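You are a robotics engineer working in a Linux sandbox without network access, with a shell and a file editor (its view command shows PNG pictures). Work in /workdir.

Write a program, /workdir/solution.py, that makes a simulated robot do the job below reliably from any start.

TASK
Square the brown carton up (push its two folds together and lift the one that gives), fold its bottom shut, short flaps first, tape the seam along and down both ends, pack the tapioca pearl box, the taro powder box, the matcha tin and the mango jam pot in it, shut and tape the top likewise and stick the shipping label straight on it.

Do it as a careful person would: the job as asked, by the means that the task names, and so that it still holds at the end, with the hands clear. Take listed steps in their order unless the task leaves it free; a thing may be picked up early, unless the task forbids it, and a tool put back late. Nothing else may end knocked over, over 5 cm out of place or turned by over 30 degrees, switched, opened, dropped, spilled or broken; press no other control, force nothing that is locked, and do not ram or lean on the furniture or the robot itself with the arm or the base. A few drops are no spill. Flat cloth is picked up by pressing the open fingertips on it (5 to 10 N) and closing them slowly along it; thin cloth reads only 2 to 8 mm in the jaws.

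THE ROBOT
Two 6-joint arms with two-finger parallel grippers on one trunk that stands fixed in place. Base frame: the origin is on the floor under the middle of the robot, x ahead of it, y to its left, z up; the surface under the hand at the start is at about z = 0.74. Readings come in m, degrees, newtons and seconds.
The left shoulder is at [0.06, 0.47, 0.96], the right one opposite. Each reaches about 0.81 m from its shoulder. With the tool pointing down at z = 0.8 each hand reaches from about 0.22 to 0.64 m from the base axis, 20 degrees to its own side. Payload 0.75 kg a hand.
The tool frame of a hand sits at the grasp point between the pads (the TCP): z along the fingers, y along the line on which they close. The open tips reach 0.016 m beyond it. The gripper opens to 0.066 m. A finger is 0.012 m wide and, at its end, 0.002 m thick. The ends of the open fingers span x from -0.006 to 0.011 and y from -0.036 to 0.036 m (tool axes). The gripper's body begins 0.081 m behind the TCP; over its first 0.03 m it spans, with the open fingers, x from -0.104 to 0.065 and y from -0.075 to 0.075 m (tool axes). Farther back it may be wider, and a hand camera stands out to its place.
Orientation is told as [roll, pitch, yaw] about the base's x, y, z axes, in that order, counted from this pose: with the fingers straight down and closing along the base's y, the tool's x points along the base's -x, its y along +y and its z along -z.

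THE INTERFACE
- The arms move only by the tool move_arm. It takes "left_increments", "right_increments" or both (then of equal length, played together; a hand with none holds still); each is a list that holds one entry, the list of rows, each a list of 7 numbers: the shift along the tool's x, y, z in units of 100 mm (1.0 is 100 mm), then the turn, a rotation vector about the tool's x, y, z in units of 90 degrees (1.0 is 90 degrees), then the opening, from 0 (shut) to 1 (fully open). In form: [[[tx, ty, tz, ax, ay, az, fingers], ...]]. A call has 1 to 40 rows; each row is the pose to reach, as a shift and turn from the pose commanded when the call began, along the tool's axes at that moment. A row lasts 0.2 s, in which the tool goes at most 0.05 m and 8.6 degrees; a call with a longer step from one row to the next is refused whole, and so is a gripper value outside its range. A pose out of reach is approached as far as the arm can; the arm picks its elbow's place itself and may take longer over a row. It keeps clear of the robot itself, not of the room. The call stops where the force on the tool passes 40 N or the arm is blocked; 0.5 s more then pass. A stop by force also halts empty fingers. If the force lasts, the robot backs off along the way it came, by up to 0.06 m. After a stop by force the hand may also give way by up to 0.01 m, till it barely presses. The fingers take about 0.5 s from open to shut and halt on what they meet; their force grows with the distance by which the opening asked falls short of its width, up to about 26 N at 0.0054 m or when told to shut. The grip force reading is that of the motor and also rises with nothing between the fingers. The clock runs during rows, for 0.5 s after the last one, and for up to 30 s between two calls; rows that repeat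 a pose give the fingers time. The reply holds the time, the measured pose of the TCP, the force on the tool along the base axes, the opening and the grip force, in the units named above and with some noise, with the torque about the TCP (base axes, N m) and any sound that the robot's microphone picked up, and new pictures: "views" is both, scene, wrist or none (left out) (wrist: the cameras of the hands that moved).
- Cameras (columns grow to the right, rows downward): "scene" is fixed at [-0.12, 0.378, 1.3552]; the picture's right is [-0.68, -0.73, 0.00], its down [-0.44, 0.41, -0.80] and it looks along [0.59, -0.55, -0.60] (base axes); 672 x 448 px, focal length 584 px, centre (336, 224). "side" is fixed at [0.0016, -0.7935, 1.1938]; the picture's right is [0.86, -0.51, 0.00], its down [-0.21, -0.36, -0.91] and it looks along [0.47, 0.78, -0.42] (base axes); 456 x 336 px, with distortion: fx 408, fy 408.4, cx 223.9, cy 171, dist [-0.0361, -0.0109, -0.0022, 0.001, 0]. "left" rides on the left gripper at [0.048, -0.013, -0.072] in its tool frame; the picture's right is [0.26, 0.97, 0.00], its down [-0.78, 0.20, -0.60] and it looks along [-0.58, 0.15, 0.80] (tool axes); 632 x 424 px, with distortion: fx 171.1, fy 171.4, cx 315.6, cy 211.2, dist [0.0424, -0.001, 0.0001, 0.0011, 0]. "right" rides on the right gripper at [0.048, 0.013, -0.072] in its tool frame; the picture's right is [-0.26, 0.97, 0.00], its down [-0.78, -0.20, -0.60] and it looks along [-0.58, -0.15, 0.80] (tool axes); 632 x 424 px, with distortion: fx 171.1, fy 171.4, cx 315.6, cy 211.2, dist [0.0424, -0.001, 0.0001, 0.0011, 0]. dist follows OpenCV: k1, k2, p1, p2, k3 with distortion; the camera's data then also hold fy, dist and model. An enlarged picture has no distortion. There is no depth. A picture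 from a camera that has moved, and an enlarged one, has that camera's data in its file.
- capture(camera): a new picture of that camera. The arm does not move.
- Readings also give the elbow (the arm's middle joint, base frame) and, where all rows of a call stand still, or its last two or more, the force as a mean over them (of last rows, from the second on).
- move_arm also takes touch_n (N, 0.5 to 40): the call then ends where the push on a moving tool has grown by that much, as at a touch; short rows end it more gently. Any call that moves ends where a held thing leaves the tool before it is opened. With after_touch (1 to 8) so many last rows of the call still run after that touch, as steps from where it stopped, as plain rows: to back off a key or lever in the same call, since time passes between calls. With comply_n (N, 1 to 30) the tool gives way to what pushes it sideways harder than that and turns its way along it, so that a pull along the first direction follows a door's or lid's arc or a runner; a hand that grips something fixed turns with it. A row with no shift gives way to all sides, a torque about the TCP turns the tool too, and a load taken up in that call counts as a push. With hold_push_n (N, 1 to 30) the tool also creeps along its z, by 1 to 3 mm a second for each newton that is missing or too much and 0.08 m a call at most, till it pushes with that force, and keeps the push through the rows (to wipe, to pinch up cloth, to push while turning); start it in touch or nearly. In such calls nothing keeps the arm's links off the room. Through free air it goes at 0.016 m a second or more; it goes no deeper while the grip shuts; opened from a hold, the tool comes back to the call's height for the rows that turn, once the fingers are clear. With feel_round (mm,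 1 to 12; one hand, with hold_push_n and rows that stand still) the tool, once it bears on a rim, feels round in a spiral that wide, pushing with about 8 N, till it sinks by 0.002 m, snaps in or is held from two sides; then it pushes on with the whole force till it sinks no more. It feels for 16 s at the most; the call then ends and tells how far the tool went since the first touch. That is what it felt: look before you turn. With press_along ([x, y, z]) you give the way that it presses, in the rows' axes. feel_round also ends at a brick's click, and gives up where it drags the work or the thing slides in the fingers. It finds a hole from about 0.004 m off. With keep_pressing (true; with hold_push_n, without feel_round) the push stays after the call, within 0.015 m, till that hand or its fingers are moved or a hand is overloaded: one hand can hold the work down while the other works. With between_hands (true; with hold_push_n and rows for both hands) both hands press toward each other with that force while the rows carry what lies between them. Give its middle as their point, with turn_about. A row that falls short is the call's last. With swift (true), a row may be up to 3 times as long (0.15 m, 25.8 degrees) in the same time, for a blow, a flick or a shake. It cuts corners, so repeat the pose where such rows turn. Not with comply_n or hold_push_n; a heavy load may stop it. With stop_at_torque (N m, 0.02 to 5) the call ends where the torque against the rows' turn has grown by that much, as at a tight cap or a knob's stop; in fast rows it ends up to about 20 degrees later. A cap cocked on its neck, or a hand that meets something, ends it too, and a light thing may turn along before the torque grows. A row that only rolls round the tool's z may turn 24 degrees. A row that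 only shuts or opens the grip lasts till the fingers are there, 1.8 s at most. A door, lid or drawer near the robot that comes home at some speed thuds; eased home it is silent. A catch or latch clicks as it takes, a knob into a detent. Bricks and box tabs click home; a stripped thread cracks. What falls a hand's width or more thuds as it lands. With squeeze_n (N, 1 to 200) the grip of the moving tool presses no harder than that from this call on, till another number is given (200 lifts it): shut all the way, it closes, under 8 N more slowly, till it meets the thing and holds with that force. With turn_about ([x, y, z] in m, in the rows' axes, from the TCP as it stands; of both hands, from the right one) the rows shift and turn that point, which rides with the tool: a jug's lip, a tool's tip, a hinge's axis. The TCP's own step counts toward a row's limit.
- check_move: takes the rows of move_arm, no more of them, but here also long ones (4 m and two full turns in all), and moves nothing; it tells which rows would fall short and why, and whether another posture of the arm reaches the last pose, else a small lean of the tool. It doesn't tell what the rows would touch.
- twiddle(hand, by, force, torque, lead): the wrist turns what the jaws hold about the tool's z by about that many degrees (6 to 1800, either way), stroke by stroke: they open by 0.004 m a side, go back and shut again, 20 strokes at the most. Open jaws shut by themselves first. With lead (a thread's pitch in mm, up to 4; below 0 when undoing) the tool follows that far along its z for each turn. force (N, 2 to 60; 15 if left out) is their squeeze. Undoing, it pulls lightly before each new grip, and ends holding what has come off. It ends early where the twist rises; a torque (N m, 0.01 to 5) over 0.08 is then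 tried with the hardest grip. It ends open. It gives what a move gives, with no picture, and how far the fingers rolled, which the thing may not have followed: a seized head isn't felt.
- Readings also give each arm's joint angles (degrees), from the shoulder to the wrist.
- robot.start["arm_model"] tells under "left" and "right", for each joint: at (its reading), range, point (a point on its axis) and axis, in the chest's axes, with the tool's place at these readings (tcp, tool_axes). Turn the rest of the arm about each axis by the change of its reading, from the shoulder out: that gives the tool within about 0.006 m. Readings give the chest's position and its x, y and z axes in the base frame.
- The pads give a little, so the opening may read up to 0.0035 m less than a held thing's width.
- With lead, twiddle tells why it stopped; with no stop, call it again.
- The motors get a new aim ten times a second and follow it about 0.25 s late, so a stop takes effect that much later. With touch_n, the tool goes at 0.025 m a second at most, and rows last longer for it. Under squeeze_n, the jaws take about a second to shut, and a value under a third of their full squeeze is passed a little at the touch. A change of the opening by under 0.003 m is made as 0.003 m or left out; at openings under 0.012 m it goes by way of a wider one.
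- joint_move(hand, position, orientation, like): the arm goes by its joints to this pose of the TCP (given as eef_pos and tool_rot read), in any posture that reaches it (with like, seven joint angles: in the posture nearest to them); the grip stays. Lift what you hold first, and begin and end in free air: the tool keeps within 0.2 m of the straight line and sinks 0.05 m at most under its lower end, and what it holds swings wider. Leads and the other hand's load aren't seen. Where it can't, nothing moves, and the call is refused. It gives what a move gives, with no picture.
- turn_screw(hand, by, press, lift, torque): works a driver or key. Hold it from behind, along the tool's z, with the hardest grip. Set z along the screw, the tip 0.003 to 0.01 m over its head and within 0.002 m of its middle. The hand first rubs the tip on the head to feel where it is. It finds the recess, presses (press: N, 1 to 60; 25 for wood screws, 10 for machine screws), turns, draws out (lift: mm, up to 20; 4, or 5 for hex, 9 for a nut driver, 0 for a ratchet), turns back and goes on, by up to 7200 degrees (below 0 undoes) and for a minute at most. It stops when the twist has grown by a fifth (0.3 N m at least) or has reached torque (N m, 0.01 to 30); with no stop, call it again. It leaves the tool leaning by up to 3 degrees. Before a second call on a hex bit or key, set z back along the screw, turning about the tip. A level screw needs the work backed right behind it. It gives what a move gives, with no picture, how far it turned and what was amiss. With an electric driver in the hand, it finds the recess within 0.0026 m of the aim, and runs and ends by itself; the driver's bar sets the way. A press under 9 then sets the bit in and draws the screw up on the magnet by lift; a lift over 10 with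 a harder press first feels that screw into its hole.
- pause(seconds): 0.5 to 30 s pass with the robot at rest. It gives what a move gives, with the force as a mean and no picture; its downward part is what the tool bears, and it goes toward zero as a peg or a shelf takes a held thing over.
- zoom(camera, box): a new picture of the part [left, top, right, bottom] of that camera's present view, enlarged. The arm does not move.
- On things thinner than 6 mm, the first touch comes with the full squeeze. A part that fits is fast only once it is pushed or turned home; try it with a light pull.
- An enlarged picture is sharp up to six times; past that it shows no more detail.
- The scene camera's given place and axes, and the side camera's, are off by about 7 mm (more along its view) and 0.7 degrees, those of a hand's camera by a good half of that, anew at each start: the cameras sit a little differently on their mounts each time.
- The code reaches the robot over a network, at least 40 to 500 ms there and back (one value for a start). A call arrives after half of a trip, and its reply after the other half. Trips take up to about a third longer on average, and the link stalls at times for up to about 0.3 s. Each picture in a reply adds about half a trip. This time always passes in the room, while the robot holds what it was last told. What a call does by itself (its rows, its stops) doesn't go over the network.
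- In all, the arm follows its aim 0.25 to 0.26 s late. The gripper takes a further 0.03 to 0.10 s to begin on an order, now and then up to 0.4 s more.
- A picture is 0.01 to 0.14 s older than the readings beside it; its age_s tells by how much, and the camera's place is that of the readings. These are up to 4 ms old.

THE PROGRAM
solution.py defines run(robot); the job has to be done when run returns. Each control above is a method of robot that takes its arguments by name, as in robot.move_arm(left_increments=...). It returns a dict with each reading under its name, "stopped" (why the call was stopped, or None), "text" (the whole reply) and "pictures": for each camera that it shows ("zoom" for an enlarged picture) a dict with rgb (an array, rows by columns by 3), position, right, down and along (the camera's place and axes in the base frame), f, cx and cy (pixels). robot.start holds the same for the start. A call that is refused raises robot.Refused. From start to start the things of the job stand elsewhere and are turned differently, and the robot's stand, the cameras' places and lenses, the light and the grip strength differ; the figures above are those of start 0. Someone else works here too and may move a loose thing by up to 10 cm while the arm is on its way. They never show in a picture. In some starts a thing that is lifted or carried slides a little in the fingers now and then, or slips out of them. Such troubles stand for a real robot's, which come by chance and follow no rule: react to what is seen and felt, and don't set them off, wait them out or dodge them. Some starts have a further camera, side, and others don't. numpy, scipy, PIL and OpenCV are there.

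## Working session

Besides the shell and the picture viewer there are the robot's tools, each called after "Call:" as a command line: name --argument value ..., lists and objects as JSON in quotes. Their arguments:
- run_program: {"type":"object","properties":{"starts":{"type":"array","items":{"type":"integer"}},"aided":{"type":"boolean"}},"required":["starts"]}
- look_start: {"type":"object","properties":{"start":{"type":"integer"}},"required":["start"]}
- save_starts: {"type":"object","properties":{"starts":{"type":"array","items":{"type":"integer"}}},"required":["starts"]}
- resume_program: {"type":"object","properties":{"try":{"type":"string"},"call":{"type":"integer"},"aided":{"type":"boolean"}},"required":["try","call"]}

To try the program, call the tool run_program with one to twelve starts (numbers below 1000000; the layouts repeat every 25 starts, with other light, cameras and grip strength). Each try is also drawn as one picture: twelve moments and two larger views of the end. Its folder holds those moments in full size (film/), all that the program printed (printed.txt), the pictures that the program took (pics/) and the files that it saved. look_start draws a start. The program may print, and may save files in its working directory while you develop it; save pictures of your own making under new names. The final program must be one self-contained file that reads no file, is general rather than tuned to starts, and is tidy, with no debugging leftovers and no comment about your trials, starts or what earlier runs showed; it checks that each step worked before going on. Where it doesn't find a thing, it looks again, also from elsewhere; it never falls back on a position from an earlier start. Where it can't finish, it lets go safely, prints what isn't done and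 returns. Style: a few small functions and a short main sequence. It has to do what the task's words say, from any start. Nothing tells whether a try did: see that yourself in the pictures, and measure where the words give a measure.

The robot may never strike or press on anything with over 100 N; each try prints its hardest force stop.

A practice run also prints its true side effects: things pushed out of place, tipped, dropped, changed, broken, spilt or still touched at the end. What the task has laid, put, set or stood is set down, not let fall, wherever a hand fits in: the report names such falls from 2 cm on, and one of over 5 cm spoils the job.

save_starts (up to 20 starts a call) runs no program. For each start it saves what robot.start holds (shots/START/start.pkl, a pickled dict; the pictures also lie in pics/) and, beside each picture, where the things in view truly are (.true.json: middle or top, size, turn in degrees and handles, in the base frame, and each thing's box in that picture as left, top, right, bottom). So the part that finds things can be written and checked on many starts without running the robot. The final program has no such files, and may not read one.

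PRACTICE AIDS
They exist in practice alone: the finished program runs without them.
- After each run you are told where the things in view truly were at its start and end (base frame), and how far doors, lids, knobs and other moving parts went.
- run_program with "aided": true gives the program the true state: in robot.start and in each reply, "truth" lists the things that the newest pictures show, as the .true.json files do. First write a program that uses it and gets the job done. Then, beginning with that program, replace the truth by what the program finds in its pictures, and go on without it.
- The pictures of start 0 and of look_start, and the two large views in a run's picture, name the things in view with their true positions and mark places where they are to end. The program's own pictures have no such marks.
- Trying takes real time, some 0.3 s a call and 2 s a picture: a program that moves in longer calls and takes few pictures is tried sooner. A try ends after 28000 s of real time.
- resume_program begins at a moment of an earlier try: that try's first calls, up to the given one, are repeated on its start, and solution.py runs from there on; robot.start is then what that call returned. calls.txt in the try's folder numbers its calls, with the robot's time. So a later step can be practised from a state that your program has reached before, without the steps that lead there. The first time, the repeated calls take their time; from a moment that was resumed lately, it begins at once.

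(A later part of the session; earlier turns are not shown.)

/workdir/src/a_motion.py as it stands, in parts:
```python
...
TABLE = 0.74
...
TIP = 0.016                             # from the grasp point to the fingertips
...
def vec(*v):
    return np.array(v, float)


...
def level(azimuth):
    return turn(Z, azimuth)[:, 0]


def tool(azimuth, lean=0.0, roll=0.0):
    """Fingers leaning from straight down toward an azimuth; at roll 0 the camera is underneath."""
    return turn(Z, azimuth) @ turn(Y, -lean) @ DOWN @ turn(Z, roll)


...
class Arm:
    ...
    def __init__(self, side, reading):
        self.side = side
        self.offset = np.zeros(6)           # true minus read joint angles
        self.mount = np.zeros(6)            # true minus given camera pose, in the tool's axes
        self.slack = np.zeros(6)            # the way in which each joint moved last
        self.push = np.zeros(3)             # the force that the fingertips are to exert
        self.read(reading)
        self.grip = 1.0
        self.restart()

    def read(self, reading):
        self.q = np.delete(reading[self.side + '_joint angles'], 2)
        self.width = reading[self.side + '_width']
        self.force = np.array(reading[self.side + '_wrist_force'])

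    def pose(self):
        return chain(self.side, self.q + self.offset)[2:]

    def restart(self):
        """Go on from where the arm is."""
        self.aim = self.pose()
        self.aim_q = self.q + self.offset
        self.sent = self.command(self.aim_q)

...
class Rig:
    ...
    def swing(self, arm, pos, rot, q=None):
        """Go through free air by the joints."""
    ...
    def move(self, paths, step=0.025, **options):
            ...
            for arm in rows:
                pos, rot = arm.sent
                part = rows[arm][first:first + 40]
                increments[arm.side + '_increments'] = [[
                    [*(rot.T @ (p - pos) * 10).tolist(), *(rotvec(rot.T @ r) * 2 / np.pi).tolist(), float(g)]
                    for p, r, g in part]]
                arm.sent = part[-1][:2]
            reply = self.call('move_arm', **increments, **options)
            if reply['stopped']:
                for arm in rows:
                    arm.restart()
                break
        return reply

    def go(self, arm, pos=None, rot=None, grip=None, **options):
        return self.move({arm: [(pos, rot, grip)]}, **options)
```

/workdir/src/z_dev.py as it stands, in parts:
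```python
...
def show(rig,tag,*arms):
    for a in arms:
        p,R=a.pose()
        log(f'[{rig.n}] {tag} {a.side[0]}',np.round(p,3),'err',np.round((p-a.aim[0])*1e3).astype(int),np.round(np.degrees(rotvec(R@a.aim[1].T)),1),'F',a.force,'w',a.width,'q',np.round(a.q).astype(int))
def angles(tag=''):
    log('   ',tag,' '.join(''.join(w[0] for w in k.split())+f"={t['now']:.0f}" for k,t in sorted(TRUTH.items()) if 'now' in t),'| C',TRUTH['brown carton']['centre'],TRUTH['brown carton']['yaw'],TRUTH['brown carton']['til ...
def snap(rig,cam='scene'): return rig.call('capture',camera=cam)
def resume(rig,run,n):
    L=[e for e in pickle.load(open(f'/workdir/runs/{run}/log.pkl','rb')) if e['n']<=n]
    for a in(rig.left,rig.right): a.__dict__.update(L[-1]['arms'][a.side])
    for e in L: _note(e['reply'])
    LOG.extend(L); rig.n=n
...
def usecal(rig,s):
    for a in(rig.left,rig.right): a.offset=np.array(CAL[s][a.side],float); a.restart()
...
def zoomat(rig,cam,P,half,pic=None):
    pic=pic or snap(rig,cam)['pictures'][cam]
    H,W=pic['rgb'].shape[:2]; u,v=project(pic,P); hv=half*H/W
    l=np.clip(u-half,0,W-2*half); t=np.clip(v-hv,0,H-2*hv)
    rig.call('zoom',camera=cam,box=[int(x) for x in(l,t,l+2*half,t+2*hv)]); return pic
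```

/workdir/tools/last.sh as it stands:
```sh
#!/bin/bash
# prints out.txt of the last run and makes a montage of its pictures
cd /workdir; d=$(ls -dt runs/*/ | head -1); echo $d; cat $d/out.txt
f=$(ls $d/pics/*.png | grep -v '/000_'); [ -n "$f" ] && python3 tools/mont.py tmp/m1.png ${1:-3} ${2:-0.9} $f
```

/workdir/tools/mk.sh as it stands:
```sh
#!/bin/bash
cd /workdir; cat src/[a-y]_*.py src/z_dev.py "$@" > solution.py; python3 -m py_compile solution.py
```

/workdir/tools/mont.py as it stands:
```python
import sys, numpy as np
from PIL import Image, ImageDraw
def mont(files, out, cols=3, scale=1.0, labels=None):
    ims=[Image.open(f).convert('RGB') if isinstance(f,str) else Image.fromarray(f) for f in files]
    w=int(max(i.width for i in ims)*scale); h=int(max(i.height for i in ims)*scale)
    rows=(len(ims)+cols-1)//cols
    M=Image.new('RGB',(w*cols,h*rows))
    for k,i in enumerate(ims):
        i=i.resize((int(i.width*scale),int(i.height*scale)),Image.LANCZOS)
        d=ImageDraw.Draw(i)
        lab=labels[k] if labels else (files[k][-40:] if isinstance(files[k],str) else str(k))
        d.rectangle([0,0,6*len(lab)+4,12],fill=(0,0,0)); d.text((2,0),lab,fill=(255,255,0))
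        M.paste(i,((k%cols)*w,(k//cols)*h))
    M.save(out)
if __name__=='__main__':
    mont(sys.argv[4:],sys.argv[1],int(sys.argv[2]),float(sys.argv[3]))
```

```bash
cd /workdir && tools/last.sh 4 0.65
```

```text
runs/015_start9/
cam near -0.7 ['free', 'free', 'free', 'free']
cam near -0.6 ['0.23B', '0.19B', '0.18B', '0.13B']
cam near -0.47 ['0.23B', '0.22B', '0.19B', '0.17B']
cam near -0.35 ['0.23B', '0.19B', '0.18B', '0.15B']
cam near -0.2 ['0.23B', '0.19B', '0.18B', 'free']
cam near 0 ['0.23B', '0.19B', '0.18B', 'free']
every row is in reach
rail near -0.7 ['free', 'free', 'free', 'free']
rail near -0.6 ['0.24B', '0.23B', '0.21B', 'free']
rail near -0.47 ['0.25B', '0.24B', '0.22B', '0.20B']
rail near -0.35 ['0.25B', '0.23B', '0.21B', '0.11B']
rail near -0.2 ['0.25B', '0.23B', '0.21B', '0.07?']
rail near 0 ['0.24B', '0.23B', '0.21B', '0.08?']
right hand would fall short: row 30, 31, 32, 33, 34, 35, 36, 37 (row 30: joint 6 at its end (1 is at the shoulder); short by 0.011 m and 1.0 degrees; another posture of the arm reaches the last pose)
mount near -0.7 ['0.37?', '0.37?', '0.37?', '0.37?']
mount near -0.6 ['0.37?', '0.37?', '0.37?', '0.37?']
mount near -0.47 ['0.37?', '0.37?', '0.37?', '0.37?']
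mount near -0.35 ['0.20B', '0.19B', '0.18B', '0.14B']
mount near -0.2 ['0.20B', '0.19B', '0.18B', 'free']
mount near 0 ['0.20B', '0.19B', '0.18B', 'free']
every row is in reach
```

```bash
cd /workdir
python3 - <<'E'
import re
s=open('src/a_motion.py').read()
s=s.replace("""            if reply['stopped']:
                for arm in rows:""","""            if reply['stopped'] or 'short by' in reply['text']:
                for arm in rows:""")
s=s.replace("""        self.aim = self.pose()
        self.aim_q""","""        self.push = np.zeros(3)             # the force that the fingertips are to exert
        self.aim = self.pose()
        self.aim_q""").replace("""        self.push = np.zeros(3)             # the force that the fingertips are to exert
        self.read(reading)""","""        self.read(reading)""")
open('src/a_motion.py','w').write(s)
E
cat > exp/e6.py <<'E'
def main(rig):
    usecal(rig,9); L,R=rig.left,rig.right
    c=vec(*TRUTH['brown carton']['centre']); c[2]=TABLE
    tip=lambda p,Rm:p-Rm[:,2]*TIP
    RR=tool(0,0); m=c-.085*Y
    rig.swing(R,tip(m+.08*Z,RR),RR); rig.go(R,tip(m+.013*Z,RR),step=.012)
    R.push=-6*Z; rig.go(R,tip(m+.007*Z,RR)); show(rig,'press',R)
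    rig.go(R,tip(m+.007*Z+.07*X,RR),step=.01); show(rig,'drag',R); snap(rig); angles()
    R.push=0*Z; rig.go(R,tip(m+.1*Z+.07*X,RR)); snap(rig); angles()
    c=vec(*TRUTH['brown carton']['centre']); c[2]=TABLE
    u=level(TRUTH['brown carton']['yaw']); v=np.cross(Z,u)
    RR=tool(20,45,90); lo=RR[:,1]*(-np.sign(RR[2,1]))*.034
    e=c+.09*u-.1365*v
    rig.swing(R,tip(e-.015*v+.1*Z,RR)-lo,RR)
    rig.go(R,tip(e-.015*v+.006*Z,RR)-lo,step=.01); show(rig,'pre',R)
    zoomat(rig,'right',e,60)
    w=level(10)
    for d in(0,.01,.02,.04,.06,.08,.1):
        rig.go(R,tip(e+d*w+.006*Z,RR)-lo,step=.005); show(rig,f'in{d}',R); snap(rig,'right' if d in(.01,.04) else 'scene'); angles()
E
tools/mk.sh exp/e6.py
```

```text
(no output)
```

Call:
run_program --starts '[9]' --aided true

```text
start 9: the program ran to its end; ended at 33 s after 25 calls; force stops 0; side effects: parcel back bottom is still touched; picture: runs/016_start9/film.png
truly, at the start (base frame, m): brown carton middle [0.39, -0.105, 0.742], turned -90.0 degrees; tapioca pearl box middle [0.25, 0.088, 0.76], turned -162.0 degrees; brown carton inside top [0.345, -0.105, 0.828], turned -90.0 degrees; taro powder box middle [0.399, 0.269, 0.758], turned 6.0 degrees; matcha tin middle [0.445, 0.09, 0.76], turned -90.0 degrees; mango jam pot middle [0.379, 0.181, 0.76], turned -120.0 degrees; shipping label middle [0.555, 0.14, 0.815], turned -90.0 degrees; brown carton left bottom flap middle [0.3, -0.07, 0.749], turned to 0.0 degrees (shut 90.0, open 0.0); brown carton front bottom flap middle [0.296, -0.105, 0.742], turned to 0.0 degrees (shut 90.0, open 0.0); brown carton left wall middle [0.39, -0.07, 0.749], turned to 2.0 degrees (shut 90.0, open 0.0); label feeder middle [0.581, 0.14, 0.777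], turned -90.0 degrees; brown carton back bottom flap middle [0.296, -0.275, 0.752], turned to 0.0 degrees (shut 90.0, open 0.0); brown carton left top flap middle [0.48, -0.07, 0.749], turned to 0.0 degrees (shut 90.0, open 0.0); brown carton back wall middle [0.39, -0.275, 0.752], turned to 178.0 degrees (shut 90.0, open 0.0); brown carton front top flap middle [0.484, -0.105, 0.742], turned to 0.0 degrees (shut 90.0, open 0.0); brown carton right bottom flap middle [0.3, -0.31, 0.745], turned to -0.0 degrees (shut 90.0, open 0.0)
truly, at the end (base frame, m): brown carton middle [0.551, -0.083, 0.742], turned -91.0 degrees; tapioca pearl box middle [0.25, 0.088, 0.76], turned -162.0 degrees; brown carton inside top [0.507, -0.082, 0.829], turned -91.0 degrees; taro powder box middle [0.399, 0.269, 0.758], turned 6.0 degrees; matcha tin middle [0.445, 0.09, 0.76], turned -90.0 degrees; mango jam pot middle [0.379, 0.181, 0.76], turned -120.0 degrees; shipping label middle [0.555, 0.14, 0.815], turned -90.0 degrees; brown carton back bottom flap middle [0.454, -0.251, 0.752], turned to -0.5 degrees (shut 90.0, open 0.0); brown carton front bottom flap middle [0.457, -0.081, 0.742], turned to 0.1 degrees (shut 90.0, open 0.0); brown carton left bottom flap middle [0.462, -0.046, 0.749], turned to 0.0 degrees (shut 90.0, open 0.0); brown carton right bottom flap middle [0.457, -0.286, 0.745], turned to -0.0 degrees (shut 90.0, open 0.0); brown carton back wall middle [0.547, -0.253, 0.752], turned to 177.9 degrees (shut 90.0, open 0.0); brown carton left wall middle [0.552, -0.048, 0.749], turned to 2.1 degrees (shut 90.0, open 0.0); brown carton right wall middle [0.547, -0.288, 0.745], turned to 2.1 degrees (shut 90.0, open 0.0); brown carton back top flap middle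 [0.641, -0.255, 0.752], turned to -0.0 degrees (shut 90.0, open 0.0); brown carton front top flap middle [0.645, -0.085, 0.742], turned to 0.2 degrees (shut 90.0, open 0.0)
truly, parts that move: brown carton left bottom flap turns from 90 (shut) to 0 (open) degrees: 0 at the start, 0 to 0 on the way, 0 at the end; brown carton front bottom flap turns from 90 (shut) to 0 (open) degrees: 0 at the start, 0 to 0.1 on the way, 0.1 at the end; brown carton left wall turns from 90 (shut) to 0 (open) degrees: 2 at the start, 2 to 2.1 on the way, 2.1 at the end; brown carton back bottom flap turns from 90 (shut) to 0 (open) degrees: 0 at the start, -0.5 to 0 on the way, -0.5 at the end; brown carton left top flap turns from 90 (shut) to 0 (open) degrees: 0 at the start, 0 to 0 on the way, 0 at the end; brown carton back wall turns from 90 (shut) to 0 (open) degrees: 178 at the start, 177.9 to 178 on the way, 177.9 at the end; brown carton front top flap turns from 90 (shut) to 0 (open) degrees: 0 at the start, 0 to 0.2 on the way, 0.2 at the end; brown carton right bottom flap turns from 90 (shut) to 0 (open) degrees: -0 at the start, -0 to -0 on the way, -0 at the end
```

```bash
cd /workdir && tools/last.sh 4 0.65
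```

```text
runs/016_start9/
[3] press r [ 0.391 -0.193  0.766] err [ 1 -3  3] [-0.4 -0.2  0.3] F [-2.7 -1.6 20.6] w 0.066 q [ 41  34 100  -2  46  41]
[4] drag r [ 0.455 -0.185  0.766] err [-5  5  3] [-0.   0.   0.4] F [-6.7 -2.4 12.2] w 0.066 q [36 42 84 -2 54 36]
     bbf=0 btf=0 bw=178 fbf=0 ftf=0 lbf=0 ltf=0 lw=2 rbf=-0 rtf=-0 rw=2 | C [0.455, -0.097, 0.742] -90.0 0
     bbf=0 btf=0 bw=178 fbf=0 ftf=0 lbf=0 ltf=0 lw=2 rbf=-0 rtf=-0 rw=2 | C [0.454, -0.098, 0.742] -90.0 0
[9] pre r [ 0.313 -0.184  0.781] err [-2  0 -1] [-0.2  0.2  0.2] F [-1.9 -1.   2.4] w 0.066 q [  64   24  138 -122   34 -111]
[12] in0 r [ 0.33  -0.183  0.78 ] err [ 0  1 -1] [ 0.   0.2 -0. ] F [-2.1 -2.6  2.2] w 0.066 q [  61   25  136 -124   33 -111]
     bbf=0 btf=0 bw=178 fbf=0 ftf=0 lbf=0 ltf=0 lw=2 rbf=-0 rtf=-0 rw=2 | C [0.455, -0.098, 0.742] -90.0 0
[14] in0.01 r [ 0.339 -0.182  0.78 ] err [ 0  0 -1] [-0.3  0.1  0.4] F [-2.  -1.8  1.4] w 0.066 q [  59   25  135 -125   32 -112]
     bbf=-0 btf=0 bw=178 fbf=0 ftf=0 lbf=0 ltf=0 lw=2 rbf=-0 rtf=-0 rw=2 | C [0.465, -0.097, 0.742] -90.0 0
[16] in0.02 r [ 0.349 -0.181  0.78 ] err [ 0 -1 -2] [-0.2  0.2  0.3] F [-1.7 -1.8  1.8] w 0.066 q [  57   26  134 -126   31 -113]
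     bbf=-0 btf=0 bw=178 fbf=0 ftf=0 lbf=0 ltf=0 lw=2 rbf=-0 rtf=-0 rw=2 | C [0.474, -0.096, 0.742] -90.0 0
[18] in0.04 r [ 0.369 -0.176  0.78 ] err [ 0  1 -2] [-0.   0.2  0.5] F [-2.6 -1.8  1.8] w 0.066 q [  55   27  131 -127   29 -115]
     bbf=-0 btf=0 bw=178 fbf=0 ftf=0 lbf=0 ltf=0 lw=2 rbf=-0 rtf=-0 rw=2 | C [0.495, -0.093, 0.742] -91.0 0
[20] in0.06 r [ 0.388 -0.172  0.78 ] err [-1  1 -1] [-0.1  0.3  0.7] F [-3.2 -2.2  2.5] w 0.066 q [  52   28  128 -128   27 -117]
     bbf=-0 btf=0 bw=178 fbf=0 ftf=0 lbf=0 ltf=0 lw=2 rbf=-0 rtf=-0 rw=2 | C [0.515, -0.091, 0.742] -92.0 0
[22] in0.08 r [ 0.406 -0.168  0.78 ] err [-2  2 -1] [0.1 0.3 0.5] F [-2.5 -1.3  2.5] w 0.066 q [  50   29  124 -127   25 -119]
     bbf=-0 btf=0 bw=178 fbf=0 ftf=0 lbf=0 ltf=0 lw=2 rbf=-0 rtf=-0 rw=2 | C [0.534, -0.089, 0.742] -92.0 0
[24] in0.1 r [ 0.426 -0.165  0.78 ] err [-2  2 -2] [-0.2  0.3  0.1] F [-3.8 -2.2  1.4] w 0.066 q [  48   31  121 -125   23 -124]
     bbf=-0 btf=-0 bw=178 fbf=0 ftf=0 lbf=0 ltf=0 lw=2 rbf=-0 rtf=-0 rw=2 | C [0.551, -0.083, 0.742] -91.0 0
```

View /workdir/tmp/m1.png

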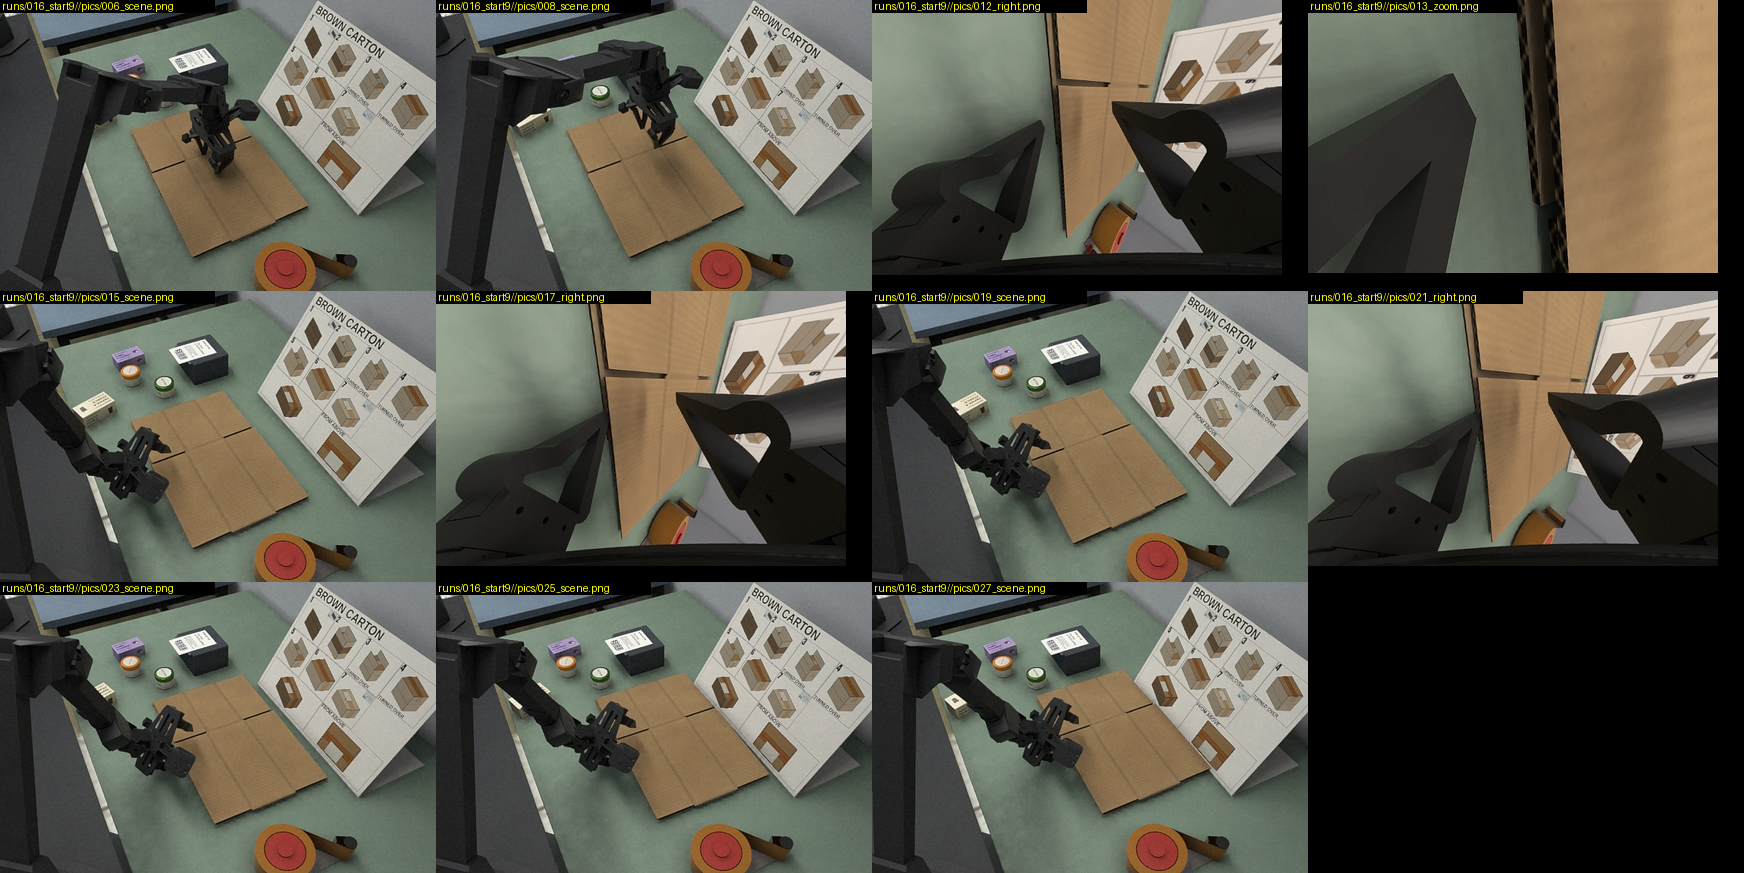

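```bash
cd /workdir && cat > exp/e6.py <<'E'
def carton():
    c=vec(*TRUTH['brown carton']['centre']); c[2]=TABLE
    u=level(TRUTH['brown carton']['yaw']); return c,u,np.cross(Z,u)
tip=lambda p,Rm:p-Rm[:,2]*TIP
def main(rig):
    usecal(rig,9); L,R=rig.left,rig.right
    c,u,v=carton()
    RR=tool(0,0); m=c-.085*Y
    rig.swing(R,tip(m+.08*Z,RR),RR); rig.go(R,tip(m+.013*Z,RR),step=.012)
    R.push=-4*Z; rig.go(R,tip(m+.008*Z,RR)); show(rig,'press',R)
    rig.go(R,tip(m+.008*Z+.05*X+.015*Y,RR),step=.01); show(rig,'drag',R); snap(rig); angles()
    R.push=0*Z; rig.go(R,tip(m+.1*Z+.05*X+.015*Y,RR)); snap(rig); angles()
    c,u,v=carton()
    RR=tool(20,50,90); lo=RR[:,1]*(-np.sign(RR[2,1]))*.034
    e=c+.09*u-.1365*v
    rig.swing(R,tip(e-.015*v+.1*Z,RR)-lo,RR)
    RL=tool(-90,35); h=c-.105*u
    rig.swing(L,tip(h+.1*Z,RL),RL); rig.go(L,tip(h+.012*Z,RL),step=.012); L.push=-12*Z; rig.go(L,tip(h+.009*Z,RL)); show(rig,'hold',L)
    rig.go(R,tip(e-.015*v+.006*Z,RR)-lo,step=.01); show(rig,'pre',R)
    w=level(20)
    for d in(0,.01,.02,.04,.06,.08,.1):
        rig.go(R,tip(e+d*w+.006*Z,RR)-lo,step=.005); show(rig,f'in{d}',R); snap(rig,'right' if d in(.01,.04) else 'scene'); angles()
    rig.go(R,tip(e-.02*w+.008*Z,RR)-lo,step=.01); snap(rig); angles()
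E
tools/mk.sh exp/e6.py
```

```text
(no output)
```

Call:
run_program --starts '[9]' --aided true

```text
start 9: the program ran to its end; ended at 41 s after 28 calls; force stops 0; side effects: parcel left is still touched; picture: runs/017_start9/film.png
truly, at the start (base frame, m): brown carton middle [0.39, -0.105, 0.742], turned -90.0 degrees; tapioca pearl box middle [0.25, 0.088, 0.76], turned -162.0 degrees; brown carton inside top [0.345, -0.105, 0.828], turned -90.0 degrees; taro powder box middle [0.399, 0.269, 0.758], turned 6.0 degrees; matcha tin middle [0.445, 0.09, 0.76], turned -90.0 degrees; mango jam pot middle [0.379, 0.181, 0.76], turned -120.0 degrees; shipping label middle [0.555, 0.14, 0.815], turned -90.0 degrees; brown carton left bottom flap middle [0.3, -0.07, 0.749], turned to 0.0 degrees (shut 90.0, open 0.0); brown carton front bottom flap middle [0.296, -0.105, 0.742], turned to 0.0 degrees (shut 90.0, open 0.0); brown carton left wall middle [0.39, -0.07, 0.749], turned to 2.0 degrees (shut 90.0, open 0.0); label feeder middle [0.581, 0.14, 0.777], turned -90.0 degrees; brown carton back bottom flap middle [0.296, -0.275, 0.752], turned to 0.0 degrees (shut 90.0, open 0.0); brown carton left top flap middle [0.48, -0.07, 0.749], turned to 0.0 degrees (shut 90.0, open 0.0); brown carton back wall middle [0.39, -0.275, 0.752], turned to 178.0 degrees (shut 90.0, open 0.0); brown carton front top flap middle [0.484, -0.105, 0.742], turned to 0.0 degrees (shut 90.0, open 0.0); brown carton right bottom flap middle [0.3, -0.31, 0.745], turned to -0.0 degrees (shut 90.0, open 0.0)
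truly, at the end (base frame, m): brown carton middle [0.432, -0.086, 0.742], turned -89.0 degrees; tapioca pearl box middle [0.25, 0.088, 0.76], turned -162.0 degrees; brown carton inside top [0.388, -0.087, 0.828], turned -89.0 degrees; taro powder box middle [0.399, 0.269, 0.758], turned 6.0 degrees; matcha tin middle [0.445, 0.09, 0.76], turned -90.0 degrees; mango jam pot middle [0.379, 0.181, 0.76], turned -120.0 degrees; shipping label middle [0.555, 0.14, 0.815], turned -90.0 degrees; brown carton left wall middle [0.432, -0.051, 0.748], turned to 2.0 degrees (shut 90.0, open 0.0); brown carton back bottom flap middle [0.342, -0.258, 0.751], turned to 0.4 degrees (shut 90.0, open 0.0); brown carton front bottom flap middle [0.339, -0.088, 0.742], turned to 0.1 degrees (shut 90.0, open 0.0); brown carton left bottom flap middle [0.342, -0.053, 0.748], turned to 0.0 degrees (shut 90.0, open 0.0); brown carton left top flap middle [0.522, -0.049, 0.748], turned to 0.0 degrees (shut 90.0, open 0.0); brown carton right bottom flap middle [0.347, -0.293, 0.745], turned to -0.1 degrees (shut 90.0, open 0.0); brown carton front top flap middle [0.526, -0.084, 0.742], turned to 0.1 degrees (shut 90.0, open 0.0); brown carton back wall middle [0.436, -0.256, 0.752], turned to 178.0 degrees (shut 90.0, open 0.0); brown carton right wall middle [0.437, -0.291, 0.745], turned to 2.0 degrees (shut 90.0, open 0.0)
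truly, parts that move: brown carton left bottom flap turns from 90 (shut) to 0 (open) degrees: 0 at the start, 0 to 0 on the way, 0 at the end; brown carton front bottom flap turns from 90 (shut) to 0 (open) degrees: 0 at the start, 0 to 0.1 on the way, 0.1 at the end; brown carton left wall turns from 90 (shut) to 0 (open) degrees: 2 at the start, 2 to 2 on the way, 2 at the end; brown carton back bottom flap turns from 90 (shut) to 0 (open) degrees: 0 at the start, 0 to 0.5 on the way, 0.4 at the end; brown carton left top flap turns from 90 (shut) to 0 (open) degrees: 0 at the start, 0 to 0 on the way, 0 at the end; brown carton back wall turns from 90 (shut) to 0 (open) degrees: 178 at the start, 178 to 178 on the way, 178 at the end; brown carton front top flap turns from 90 (shut) to 0 (open) degrees: 0 at the start, 0 to 0.1 on the way, 0.1 at the end; brown carton right bottom flap turns from 90 (shut) to 0 (open) degrees: -0 at the start, -0.1 to -0 on the way, -0.1 at the end
```

```bash
cd /workdir && tools/last.sh 4 0.65
```

```text
runs/017_start9/
[3] press r [ 0.391 -0.193  0.766] err [ 1 -3  2] [-0.3 -0.3  0.3] F [-1.7 -0.8 16.7] w 0.066 q [ 41  34 100  -2  46  41]
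[4] drag r [ 0.437 -0.173  0.766] err [-3  2  2] [-0.2  0.1  0.5] F [-5.4 -3.7  7.9] w 0.066 q [39 41 86 -2 53 39]
     bbf=0 btf=0 bw=178 fbf=0 ftf=0 lbf=0 ltf=0 lw=2 rbf=-0 rtf=-0 rw=2 | C [0.432, -0.086, 0.742] -88.0 0
     bbf=0 btf=0 bw=178 fbf=0 ftf=0 lbf=0 ltf=0 lw=2 rbf=-0 rtf=-0 rw=2 | C [0.433, -0.086, 0.742] -88.0 0
[11] hold l [0.429 0.029 0.763] err [-1  1  1] [-0.2 -0.   0.1] F [-0.3  0.6 13.8] w 0.066 q [ 41  47  83  52  35 -88]
[12] TEXT right hand out of reach, approached as far as the arm can: row 5 (row 5: the arm would meet the robot's body; short by 0.006 m and 0.0 degrees)
[12] pre r [ 0.293 -0.18   0.832] err [0 0 0] [0. 0. 0.] F [0.8 0.9 2. ] w 0.066 q [ 70  14 141  70 -38  60]
[13] TEXT right hand out of reach, approached as far as the arm can: row 1 (row 1: the arm would meet the robot's body; short by 0.005 m and 0.0 degrees)
[13] in0 r [ 0.293 -0.18   0.832] err [0 0 0] [0. 0. 0.] F [0.  0.8 1.8] w 0.066 q [ 70  14 142  70 -38  60]
     bbf=0 btf=0 bw=178 fbf=0 ftf=0 lbf=0 ltf=0 lw=2 rbf=-0 rtf=-0 rw=2 | C [0.433, -0.086, 0.742] -88.0 0
[15] TEXT right hand out of reach, approached as far as the arm can: row 1 (row 1: the arm would meet the robot's body; short by 0.005 m and 0.0 degrees)
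[15] in0.01 r [ 0.293 -0.18   0.832] err [0 0 0] [0. 0. 0.] F [ 0.6 -0.5  1.8] w 0.066 q [ 70  14 142  70 -38  60]
     bbf=0 btf=0 bw=178 fbf=0 ftf=0 lbf=0 ltf=0 lw=2 rbf=-0 rtf=-0 rw=2 | C [0.433, -0.086, 0.742] -88.0 0
[17] TEXT right hand out of reach, approached as far as the arm can: row 1 (row 1: the arm would meet the robot's body; short by 0.004 m and 0.0 degrees)
[17] in0.02 r [ 0.293 -0.181  0.832] err [0 0 0] [0. 0. 0.] F [ 0.7 -0.5  1.6] w 0.066 q [ 70  14 142  70 -38  60]
     bbf=0 btf=0 bw=178 fbf=0 ftf=0 lbf=0 ltf=0 lw=2 rbf=-0 rtf=-0 rw=2 | C [0.433, -0.086, 0.742] -88.0 0
[19] in0.04 r [ 0.343 -0.161  0.786] err [-4  2  4] [ 0.1 -0.3  0.6] F [-5.5 -4.6 15.4] w 0.0644 q [ 62  28 133  55 -37  69]
     bbf=0 btf=0 bw=178 fbf=0 ftf=0 lbf=0 ltf=0 lw=2 rbf=-0 rtf=-0 rw=2 | C [0.433, -0.086, 0.742] -88.0 0
[21] in0.06 r [ 0.36  -0.153  0.787] err [-5  4  4] [ 0.1 -0.3  1.3] F [-4.4 -4.3 10.8] w 0.0649 q [ 60  28 130  53 -35  67]
     bbf=0 btf=0 bw=178 fbf=0 ftf=0 lbf=0 ltf=0 lw=2 rbf=-0 rtf=-0 rw=2 | C [0.433, -0.085, 0.742] -88.0 0
[23] in0.08 r [ 0.378 -0.146  0.786] err [-6  4  4] [ 0.1 -0.1  1.3] F [-5.  -2.6 10.8] w 0.0649 q [ 57  30 126  53 -33  65]
     bbf=0 btf=0 bw=178 fbf=0 ftf=0 lbf=0 ltf=0 lw=2 rbf=-0 rtf=-0 rw=2 | C [0.434, -0.085, 0.742] -88.0 0
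[25] in0.1 r [ 0.4   -0.142  0.786] err [-2  1  4] [ 0.2 -0.2  0.6] F [-2.9 -3.1  7.9] w 0.0651 q [ 55  31 123  54 -31  62]
     bbf=0 btf=0 bw=178 fbf=0 ftf=0 lbf=0 ltf=0 lw=2 rbf=-0 rtf=-0 rw=2 | C [0.434, -0.085, 0.742] -88.0 0
[27] TEXT right hand out of reach, approached as far as the arm can: row 12 (row 12: the arm would meet the robot's body; short by 0.005 m and 0.0 degrees)
     bbf=0 btf=0 bw=178 fbf=0 ftf=0 lbf=0 ltf=0 lw=2 rbf=-0 rtf=-0 rw=2 | C [0.432, -0.086, 0.742] -89.0 0
```

View /workdir/tmp/m1.png

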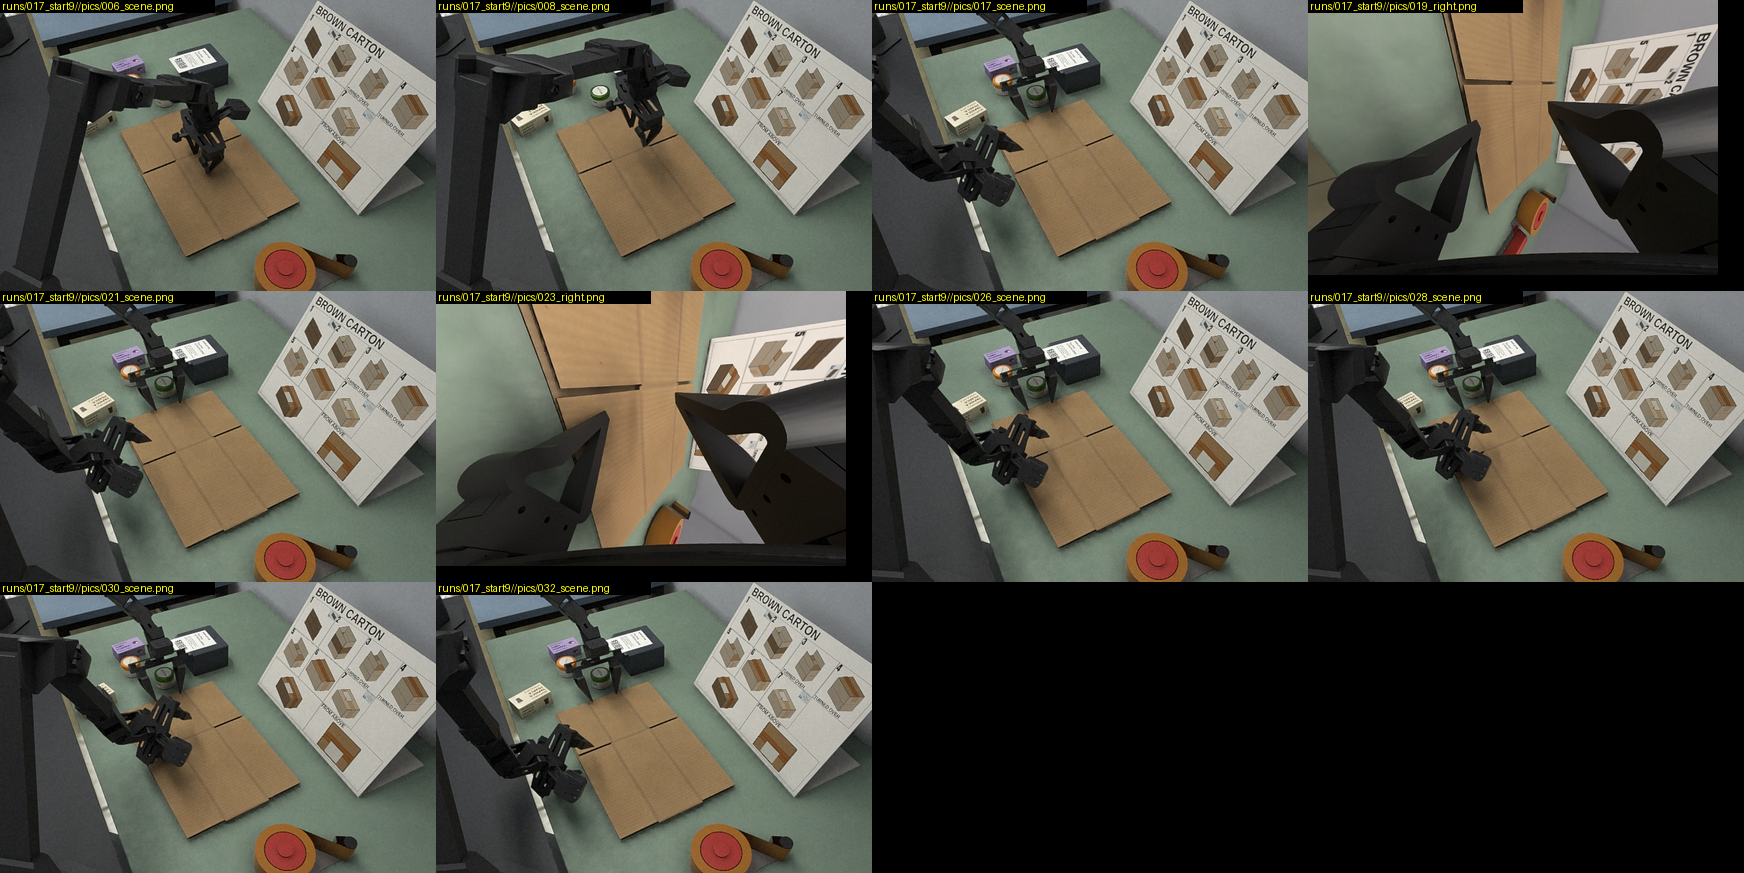

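```bash
cd /workdir && sed -i 's/\.05\*X+\.015\*Y/.08*X+.015*Y/g; s/tool(20,50,90)/tool(20,47,90)/' exp/e6.py && tools/mk.sh exp/e6.py
```

```text
(no output)
```

Call:
run_program --starts '[9]' --aided true

```text
start 9: the program ran to its end; ended at 43 s after 28 calls; force stops 0; side effects: parcel left is still touched; picture: runs/018_start9/film.png
truly, at the start (base frame, m): brown carton middle [0.39, -0.105, 0.742], turned -90.0 degrees; tapioca pearl box middle [0.25, 0.088, 0.76], turned -162.0 degrees; brown carton inside top [0.345, -0.105, 0.828], turned -90.0 degrees; taro powder box middle [0.399, 0.269, 0.758], turned 6.0 degrees; matcha tin middle [0.445, 0.09, 0.76], turned -90.0 degrees; mango jam pot middle [0.379, 0.181, 0.76], turned -120.0 degrees; shipping label middle [0.555, 0.14, 0.815], turned -90.0 degrees; brown carton left bottom flap middle [0.3, -0.07, 0.749], turned to 0.0 degrees (shut 90.0, open 0.0); brown carton front bottom flap middle [0.296, -0.105, 0.742], turned to 0.0 degrees (shut 90.0, open 0.0); brown carton left wall middle [0.39, -0.07, 0.749], turned to 2.0 degrees (shut 90.0, open 0.0); label feeder middle [0.581, 0.14, 0.777], turned -90.0 degrees; brown carton back bottom flap middle [0.296, -0.275, 0.752], turned to 0.0 degrees (shut 90.0, open 0.0); brown carton left top flap middle [0.48, -0.07, 0.749], turned to 0.0 degrees (shut 90.0, open 0.0); brown carton back wall middle [0.39, -0.275, 0.752], turned to 178.0 degrees (shut 90.0, open 0.0); brown carton front top flap middle [0.484, -0.105, 0.742], turned to 0.0 degrees (shut 90.0, open 0.0); brown carton right bottom flap middle [0.3, -0.31, 0.745], turned to -0.0 degrees (shut 90.0, open 0.0)
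truly, at the end (base frame, m): brown carton middle [0.494, -0.085, 0.742], turned -74.0 degrees; tapioca pearl box middle [0.25, 0.088, 0.76], turned -162.0 degrees; brown carton inside top [0.451, -0.098, 0.829], turned -74.0 degrees; taro powder box middle [0.399, 0.269, 0.758], turned 6.0 degrees; matcha tin middle [0.445, 0.09, 0.76], turned -90.0 degrees; mango jam pot middle [0.379, 0.181, 0.76], turned -120.0 degrees; shipping label middle [0.555, 0.14, 0.815], turned -90.0 degrees; brown carton left wall middle [0.484, -0.051, 0.748], turned to 2.0 degrees (shut 90.0, open 0.0); brown carton front bottom flap middle [0.404, -0.111, 0.742], turned to 0.0 degrees (shut 90.0, open 0.0); brown carton left bottom flap middle [0.397, -0.077, 0.749], turned to -1.2 degrees (shut 90.0, open 0.0); brown carton left top flap middle [0.57, -0.026, 0.748], turned to 0.0 degrees (shut 90.0, open 0.0); brown carton front top flap middle [0.584, -0.058, 0.742], turned to 0.2 degrees (shut 90.0, open 0.0); brown carton back bottom flap middle [0.451, -0.274, 0.752], turned to -1.0 degrees (shut 90.0, open 0.0); label feeder middle [0.581, 0.14, 0.777], turned -90.0 degrees; brown carton right bottom flap middle [0.465, -0.307, 0.745], turned to -0.0 degrees (shut 90.0, open 0.0); brown carton back wall middle [0.542, -0.248, 0.752], turned to 178.0 degrees (shut 90.0, open 0.0)
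truly, parts that move: brown carton left bottom flap turns from 90 (shut) to 0 (open) degrees: 0 at the start, -3.5 to 0 on the way, -1.2 at the end; brown carton front bottom flap turns from 90 (shut) to 0 (open) degrees: 0 at the start, -0.1 to 0 on the way, 0 at the end; brown carton left wall turns from 90 (shut) to 0 (open) degrees: 2 at the start, 2 to 9.3 on the way, 2 at the end; brown carton back bottom flap turns from 90 (shut) to 0 (open) degrees: 0 at the start, -3.5 to 0 on the way, -1 at the end; brown carton left top flap turns from 90 (shut) to 0 (open) degrees: 0 at the start, 0 to 0 on the way, 0 at the end; brown carton back wall turns from 90 (shut) to 0 (open) degrees: 178 at the start, 170.7 to 178 on the way, 178 at the end; brown carton front top flap turns from 90 (shut) to 0 (open) degrees: 0 at the start, 0 to 0.2 on the way, 0.2 at the end; brown carton right bottom flap turns from 90 (shut) to 0 (open) degrees: -0 at the start, -0 to -0 on the way, -0 at the end
```

```bash
cd /workdir && tools/last.sh 4 0.65
```

```text
runs/018_start9/
[3] press r [ 0.39  -0.193  0.766] err [ 0 -3  2] [-0.4 -0.2  0.4] F [-3.3 -1.8 16. ] w 0.066 q [ 41  34 100  -2  46  41]
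[4] drag r [ 0.466 -0.172  0.766] err [-4  3  2] [-0.2 -0.   0.5] F [-5.8 -3.2  7.8] w 0.066 q [37 44 79 -2 57 37]
     bbf=0 btf=0 bw=178 fbf=0 ftf=0 lbf=0 ltf=0 lw=2 rbf=-0 rtf=-0 rw=2 | C [0.459, -0.086, 0.742] -87.0 0
     bbf=0 btf=0 bw=178 fbf=0 ftf=0 lbf=0 ltf=0 lw=2 rbf=-0 rtf=-0 rw=2 | C [0.459, -0.086, 0.742] -87.0 0
[11] hold l [0.452 0.029 0.763] err [-1  1  1] [ 0.   0.  -0.2] F [-2.1  3.  14.7] w 0.066 q [ 39  50  77  48  38 -86]
[12] pre r [ 0.324 -0.18   0.78 ] err [ 1  0 -2] [-0.1 -0.2 -0.3] F [-0.6 -2.1  3. ] w 0.066 q [ 63  26 137  56 -36  71]
[13] in0 r [ 0.338 -0.178  0.78 ] err [ 0  1 -2] [0.  0.2 0.1] F [-1.2 -2.1  2.5] w 0.066 q [ 60  26 135  53 -34  71]
     bbf=0 btf=0 bw=178 fbf=0 ftf=0 lbf=0 ltf=0 lw=2 rbf=-0 rtf=-0 rw=2 | C [0.459, -0.086, 0.742] -87.0 0
[15] in0.01 r [ 0.344 -0.175  0.779] err [-4  1 -3] [-0.2  0.8  0.6] F [-3.4 -3.7  1.5] w 0.066 q [ 59  27 134  53 -33  69]
     bbf=-2 btf=0 bw=178 fbf=0 ftf=0 lbf=0 ltf=0 lw=2 rbf=-0 rtf=-0 rw=2 | C [0.46, -0.086, 0.742] -87.0 0
[17] in0.02 r [ 0.353 -0.172  0.778] err [-4  0 -4] [-0.3  0.9  0.6] F [-4.9 -3.1  0.3] w 0.066 q [ 58  27 132  53 -32  68]
     bbf=-3 btf=0 bw=178 fbf=0 ftf=0 lbf=0 ltf=0 lw=2 rbf=-0 rtf=-0 rw=2 | C [0.464, -0.086, 0.742] -85.0 0
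[19] in0.04 r [ 0.373 -0.167  0.779] err [-3 -2 -3] [-0.4  0.3  0.4] F [-3.7 -3.3  1.2] w 0.066 q [ 56  28 129  53 -30  66]
     bbf=-4 btf=0 bw=177 fbf=-0 ftf=0 lbf=0 ltf=0 lw=3 rbf=-0 rtf=-0 rw=2 | C [0.475, -0.086, 0.742] -81.0 0
[21] in0.06 r [ 0.391 -0.161  0.777] err [-4 -2 -4] [-0.3  0.9  0. ] F [-4.6 -3.9  1.6] w 0.066 q [ 54  30 126  54 -28  63]
     bbf=-3 btf=0 bw=177 fbf=0 ftf=0 lbf=-0 ltf=0 lw=3 rbf=-0 rtf=-0 rw=2 | C [0.486, -0.085, 0.742] -77.0 0
[23] in0.08 r [ 0.409 -0.152  0.777] err [-4  0 -4] [-0.1  0.9  0.4] F [-5.5 -4.9  0.2] w 0.066 q [ 52  31 122  55 -26  60]
     bbf=-3 btf=0 bw=174 fbf=-0 ftf=0 lbf=-2 ltf=0 lw=6 rbf=-0 rtf=-0 rw=2 | C [0.492, -0.085, 0.742] -74.0 0
[25] in0.1 r [ 0.427 -0.146  0.777] err [-5 -1 -5] [-0.4  1.   0.5] F [-6.  -5.3  1.1] w 0.066 q [ 50  33 118  57 -24  55]
     bbf=-3 btf=0 bw=171 fbf=-0 ftf=0 lbf=-4 ltf=0 lw=9 rbf=-0 rtf=-0 rw=2 | C [0.499, -0.085, 0.743] -71.0 0
     bbf=-1 btf=0 bw=178 fbf=0 ftf=0 lbf=-1 ltf=0 lw=2 rbf=-0 rtf=-0 rw=2 | C [0.494, -0.085, 0.742] -74.0 0
```

View /workdir/tmp/m1.png

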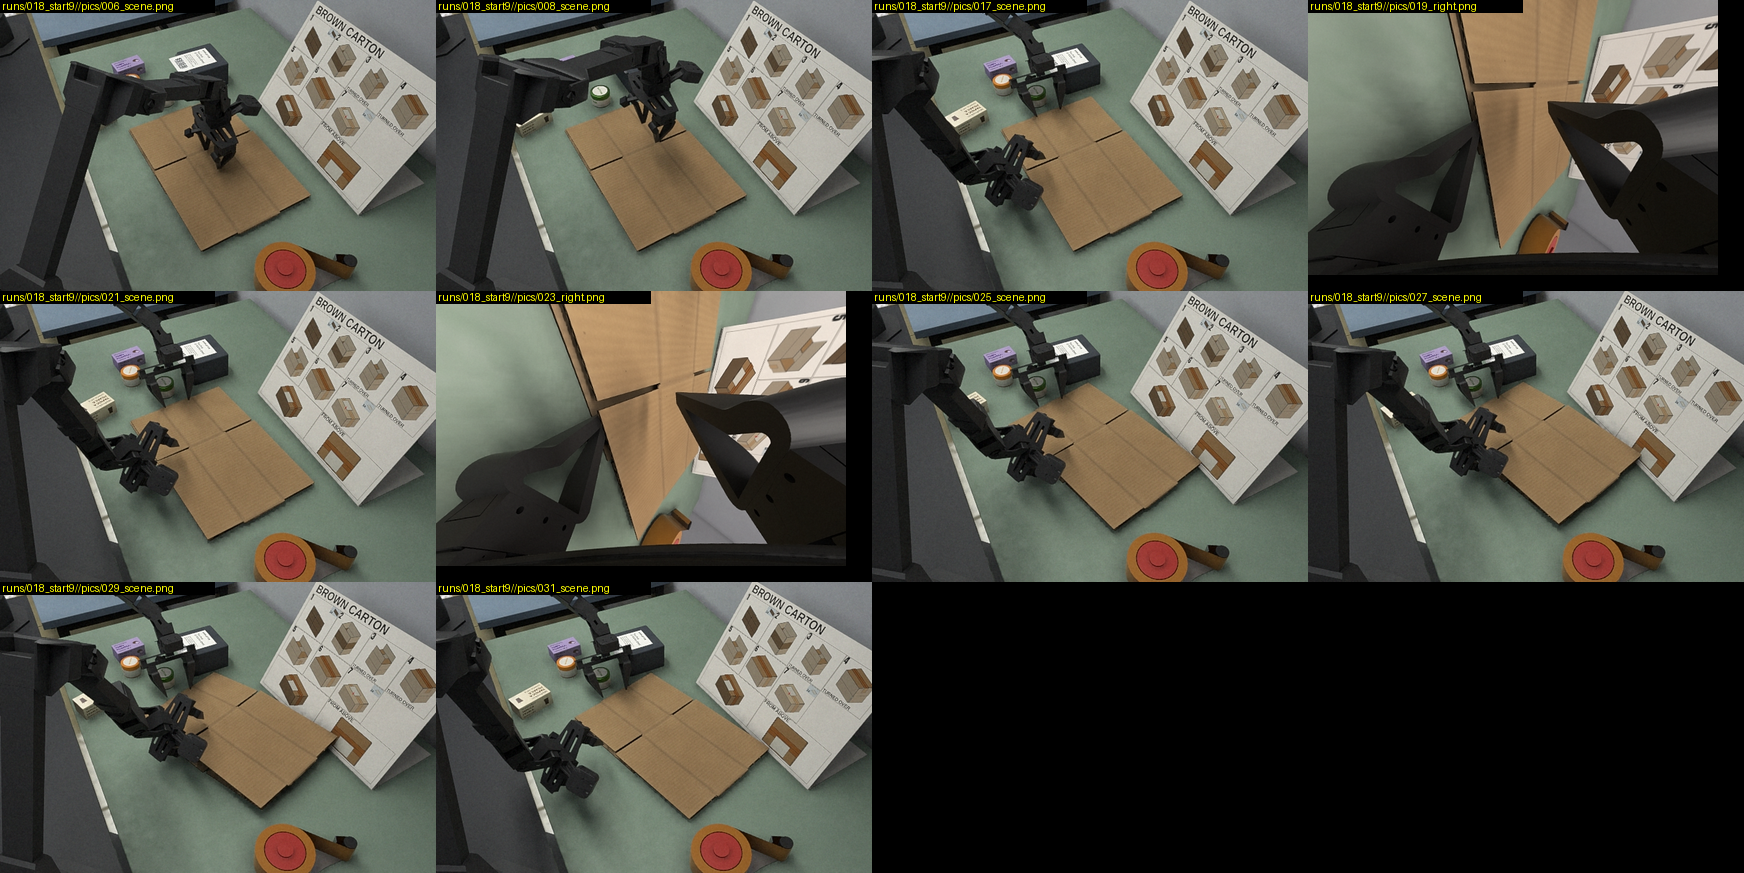

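```bash
cd /workdir && cat >> src/z_dev.py <<'E'
def carton():
    c=vec(*TRUTH['brown carton']['centre']); c[2]=TABLE
    u=level(TRUTH['brown carton']['yaw']); return c,u,np.cross(Z,u)
tip=lambda p,Rm:p-Rm[:,2]*TIP
def low(Rm,w=.034): return Rm[:,1]*(-np.sign(Rm[2,1]))*w
E
sed -i "s/t\['now'\]:.0f}/t['now']:.1f}/" src/z_dev.py
cat > exp/e8.py <<'E'
def main(rig):
    resume(rig,'018_start9',8); L,R=rig.left,rig.right
    c,u,v=carton()
    RR=tool(3,47,90); lo=low(RR)
    e=c+.09*u-.1365*v
    rig.swing(R,tip(e-.01*v+.1*Z,RR)-lo,RR)
    rig.go(R,tip(e-.01*v+.006*Z,RR)-lo,step=.01); show(rig,'pre',R)
    rig.go(R,tip(e+.012*v+.006*Z,RR)-lo,step=.005); show(rig,'in',R); snap(rig); angles()
    for h in(.01,.02,.03,.04,.06,.08):
        rig.go(R,tip(e+(.012+h*h*6)*v+(.006+h)*Z,RR)-lo,step=.005); show(rig,f'up{h}',R); snap(rig); angles()
    rig.go(R,R.aim[0]-.06*v,step=.01); snap(rig); angles()
E
tools/mk.sh exp/e8.py; head -12 runs/018_start9/calls.txt
```

```text
1 1.8 s joint_move
2 3.8 s move_arm
3 4.9 s move_arm
4 7.6 s move_arm
5 8.0 s capture
6 9.8 s move_arm
7 10.2 s capture
8 13.6 s joint_move
9 16.2 s joint_move
10 18.8 s move_arm
11 19.8 s move_arm
12 22.9 s move_arm
```

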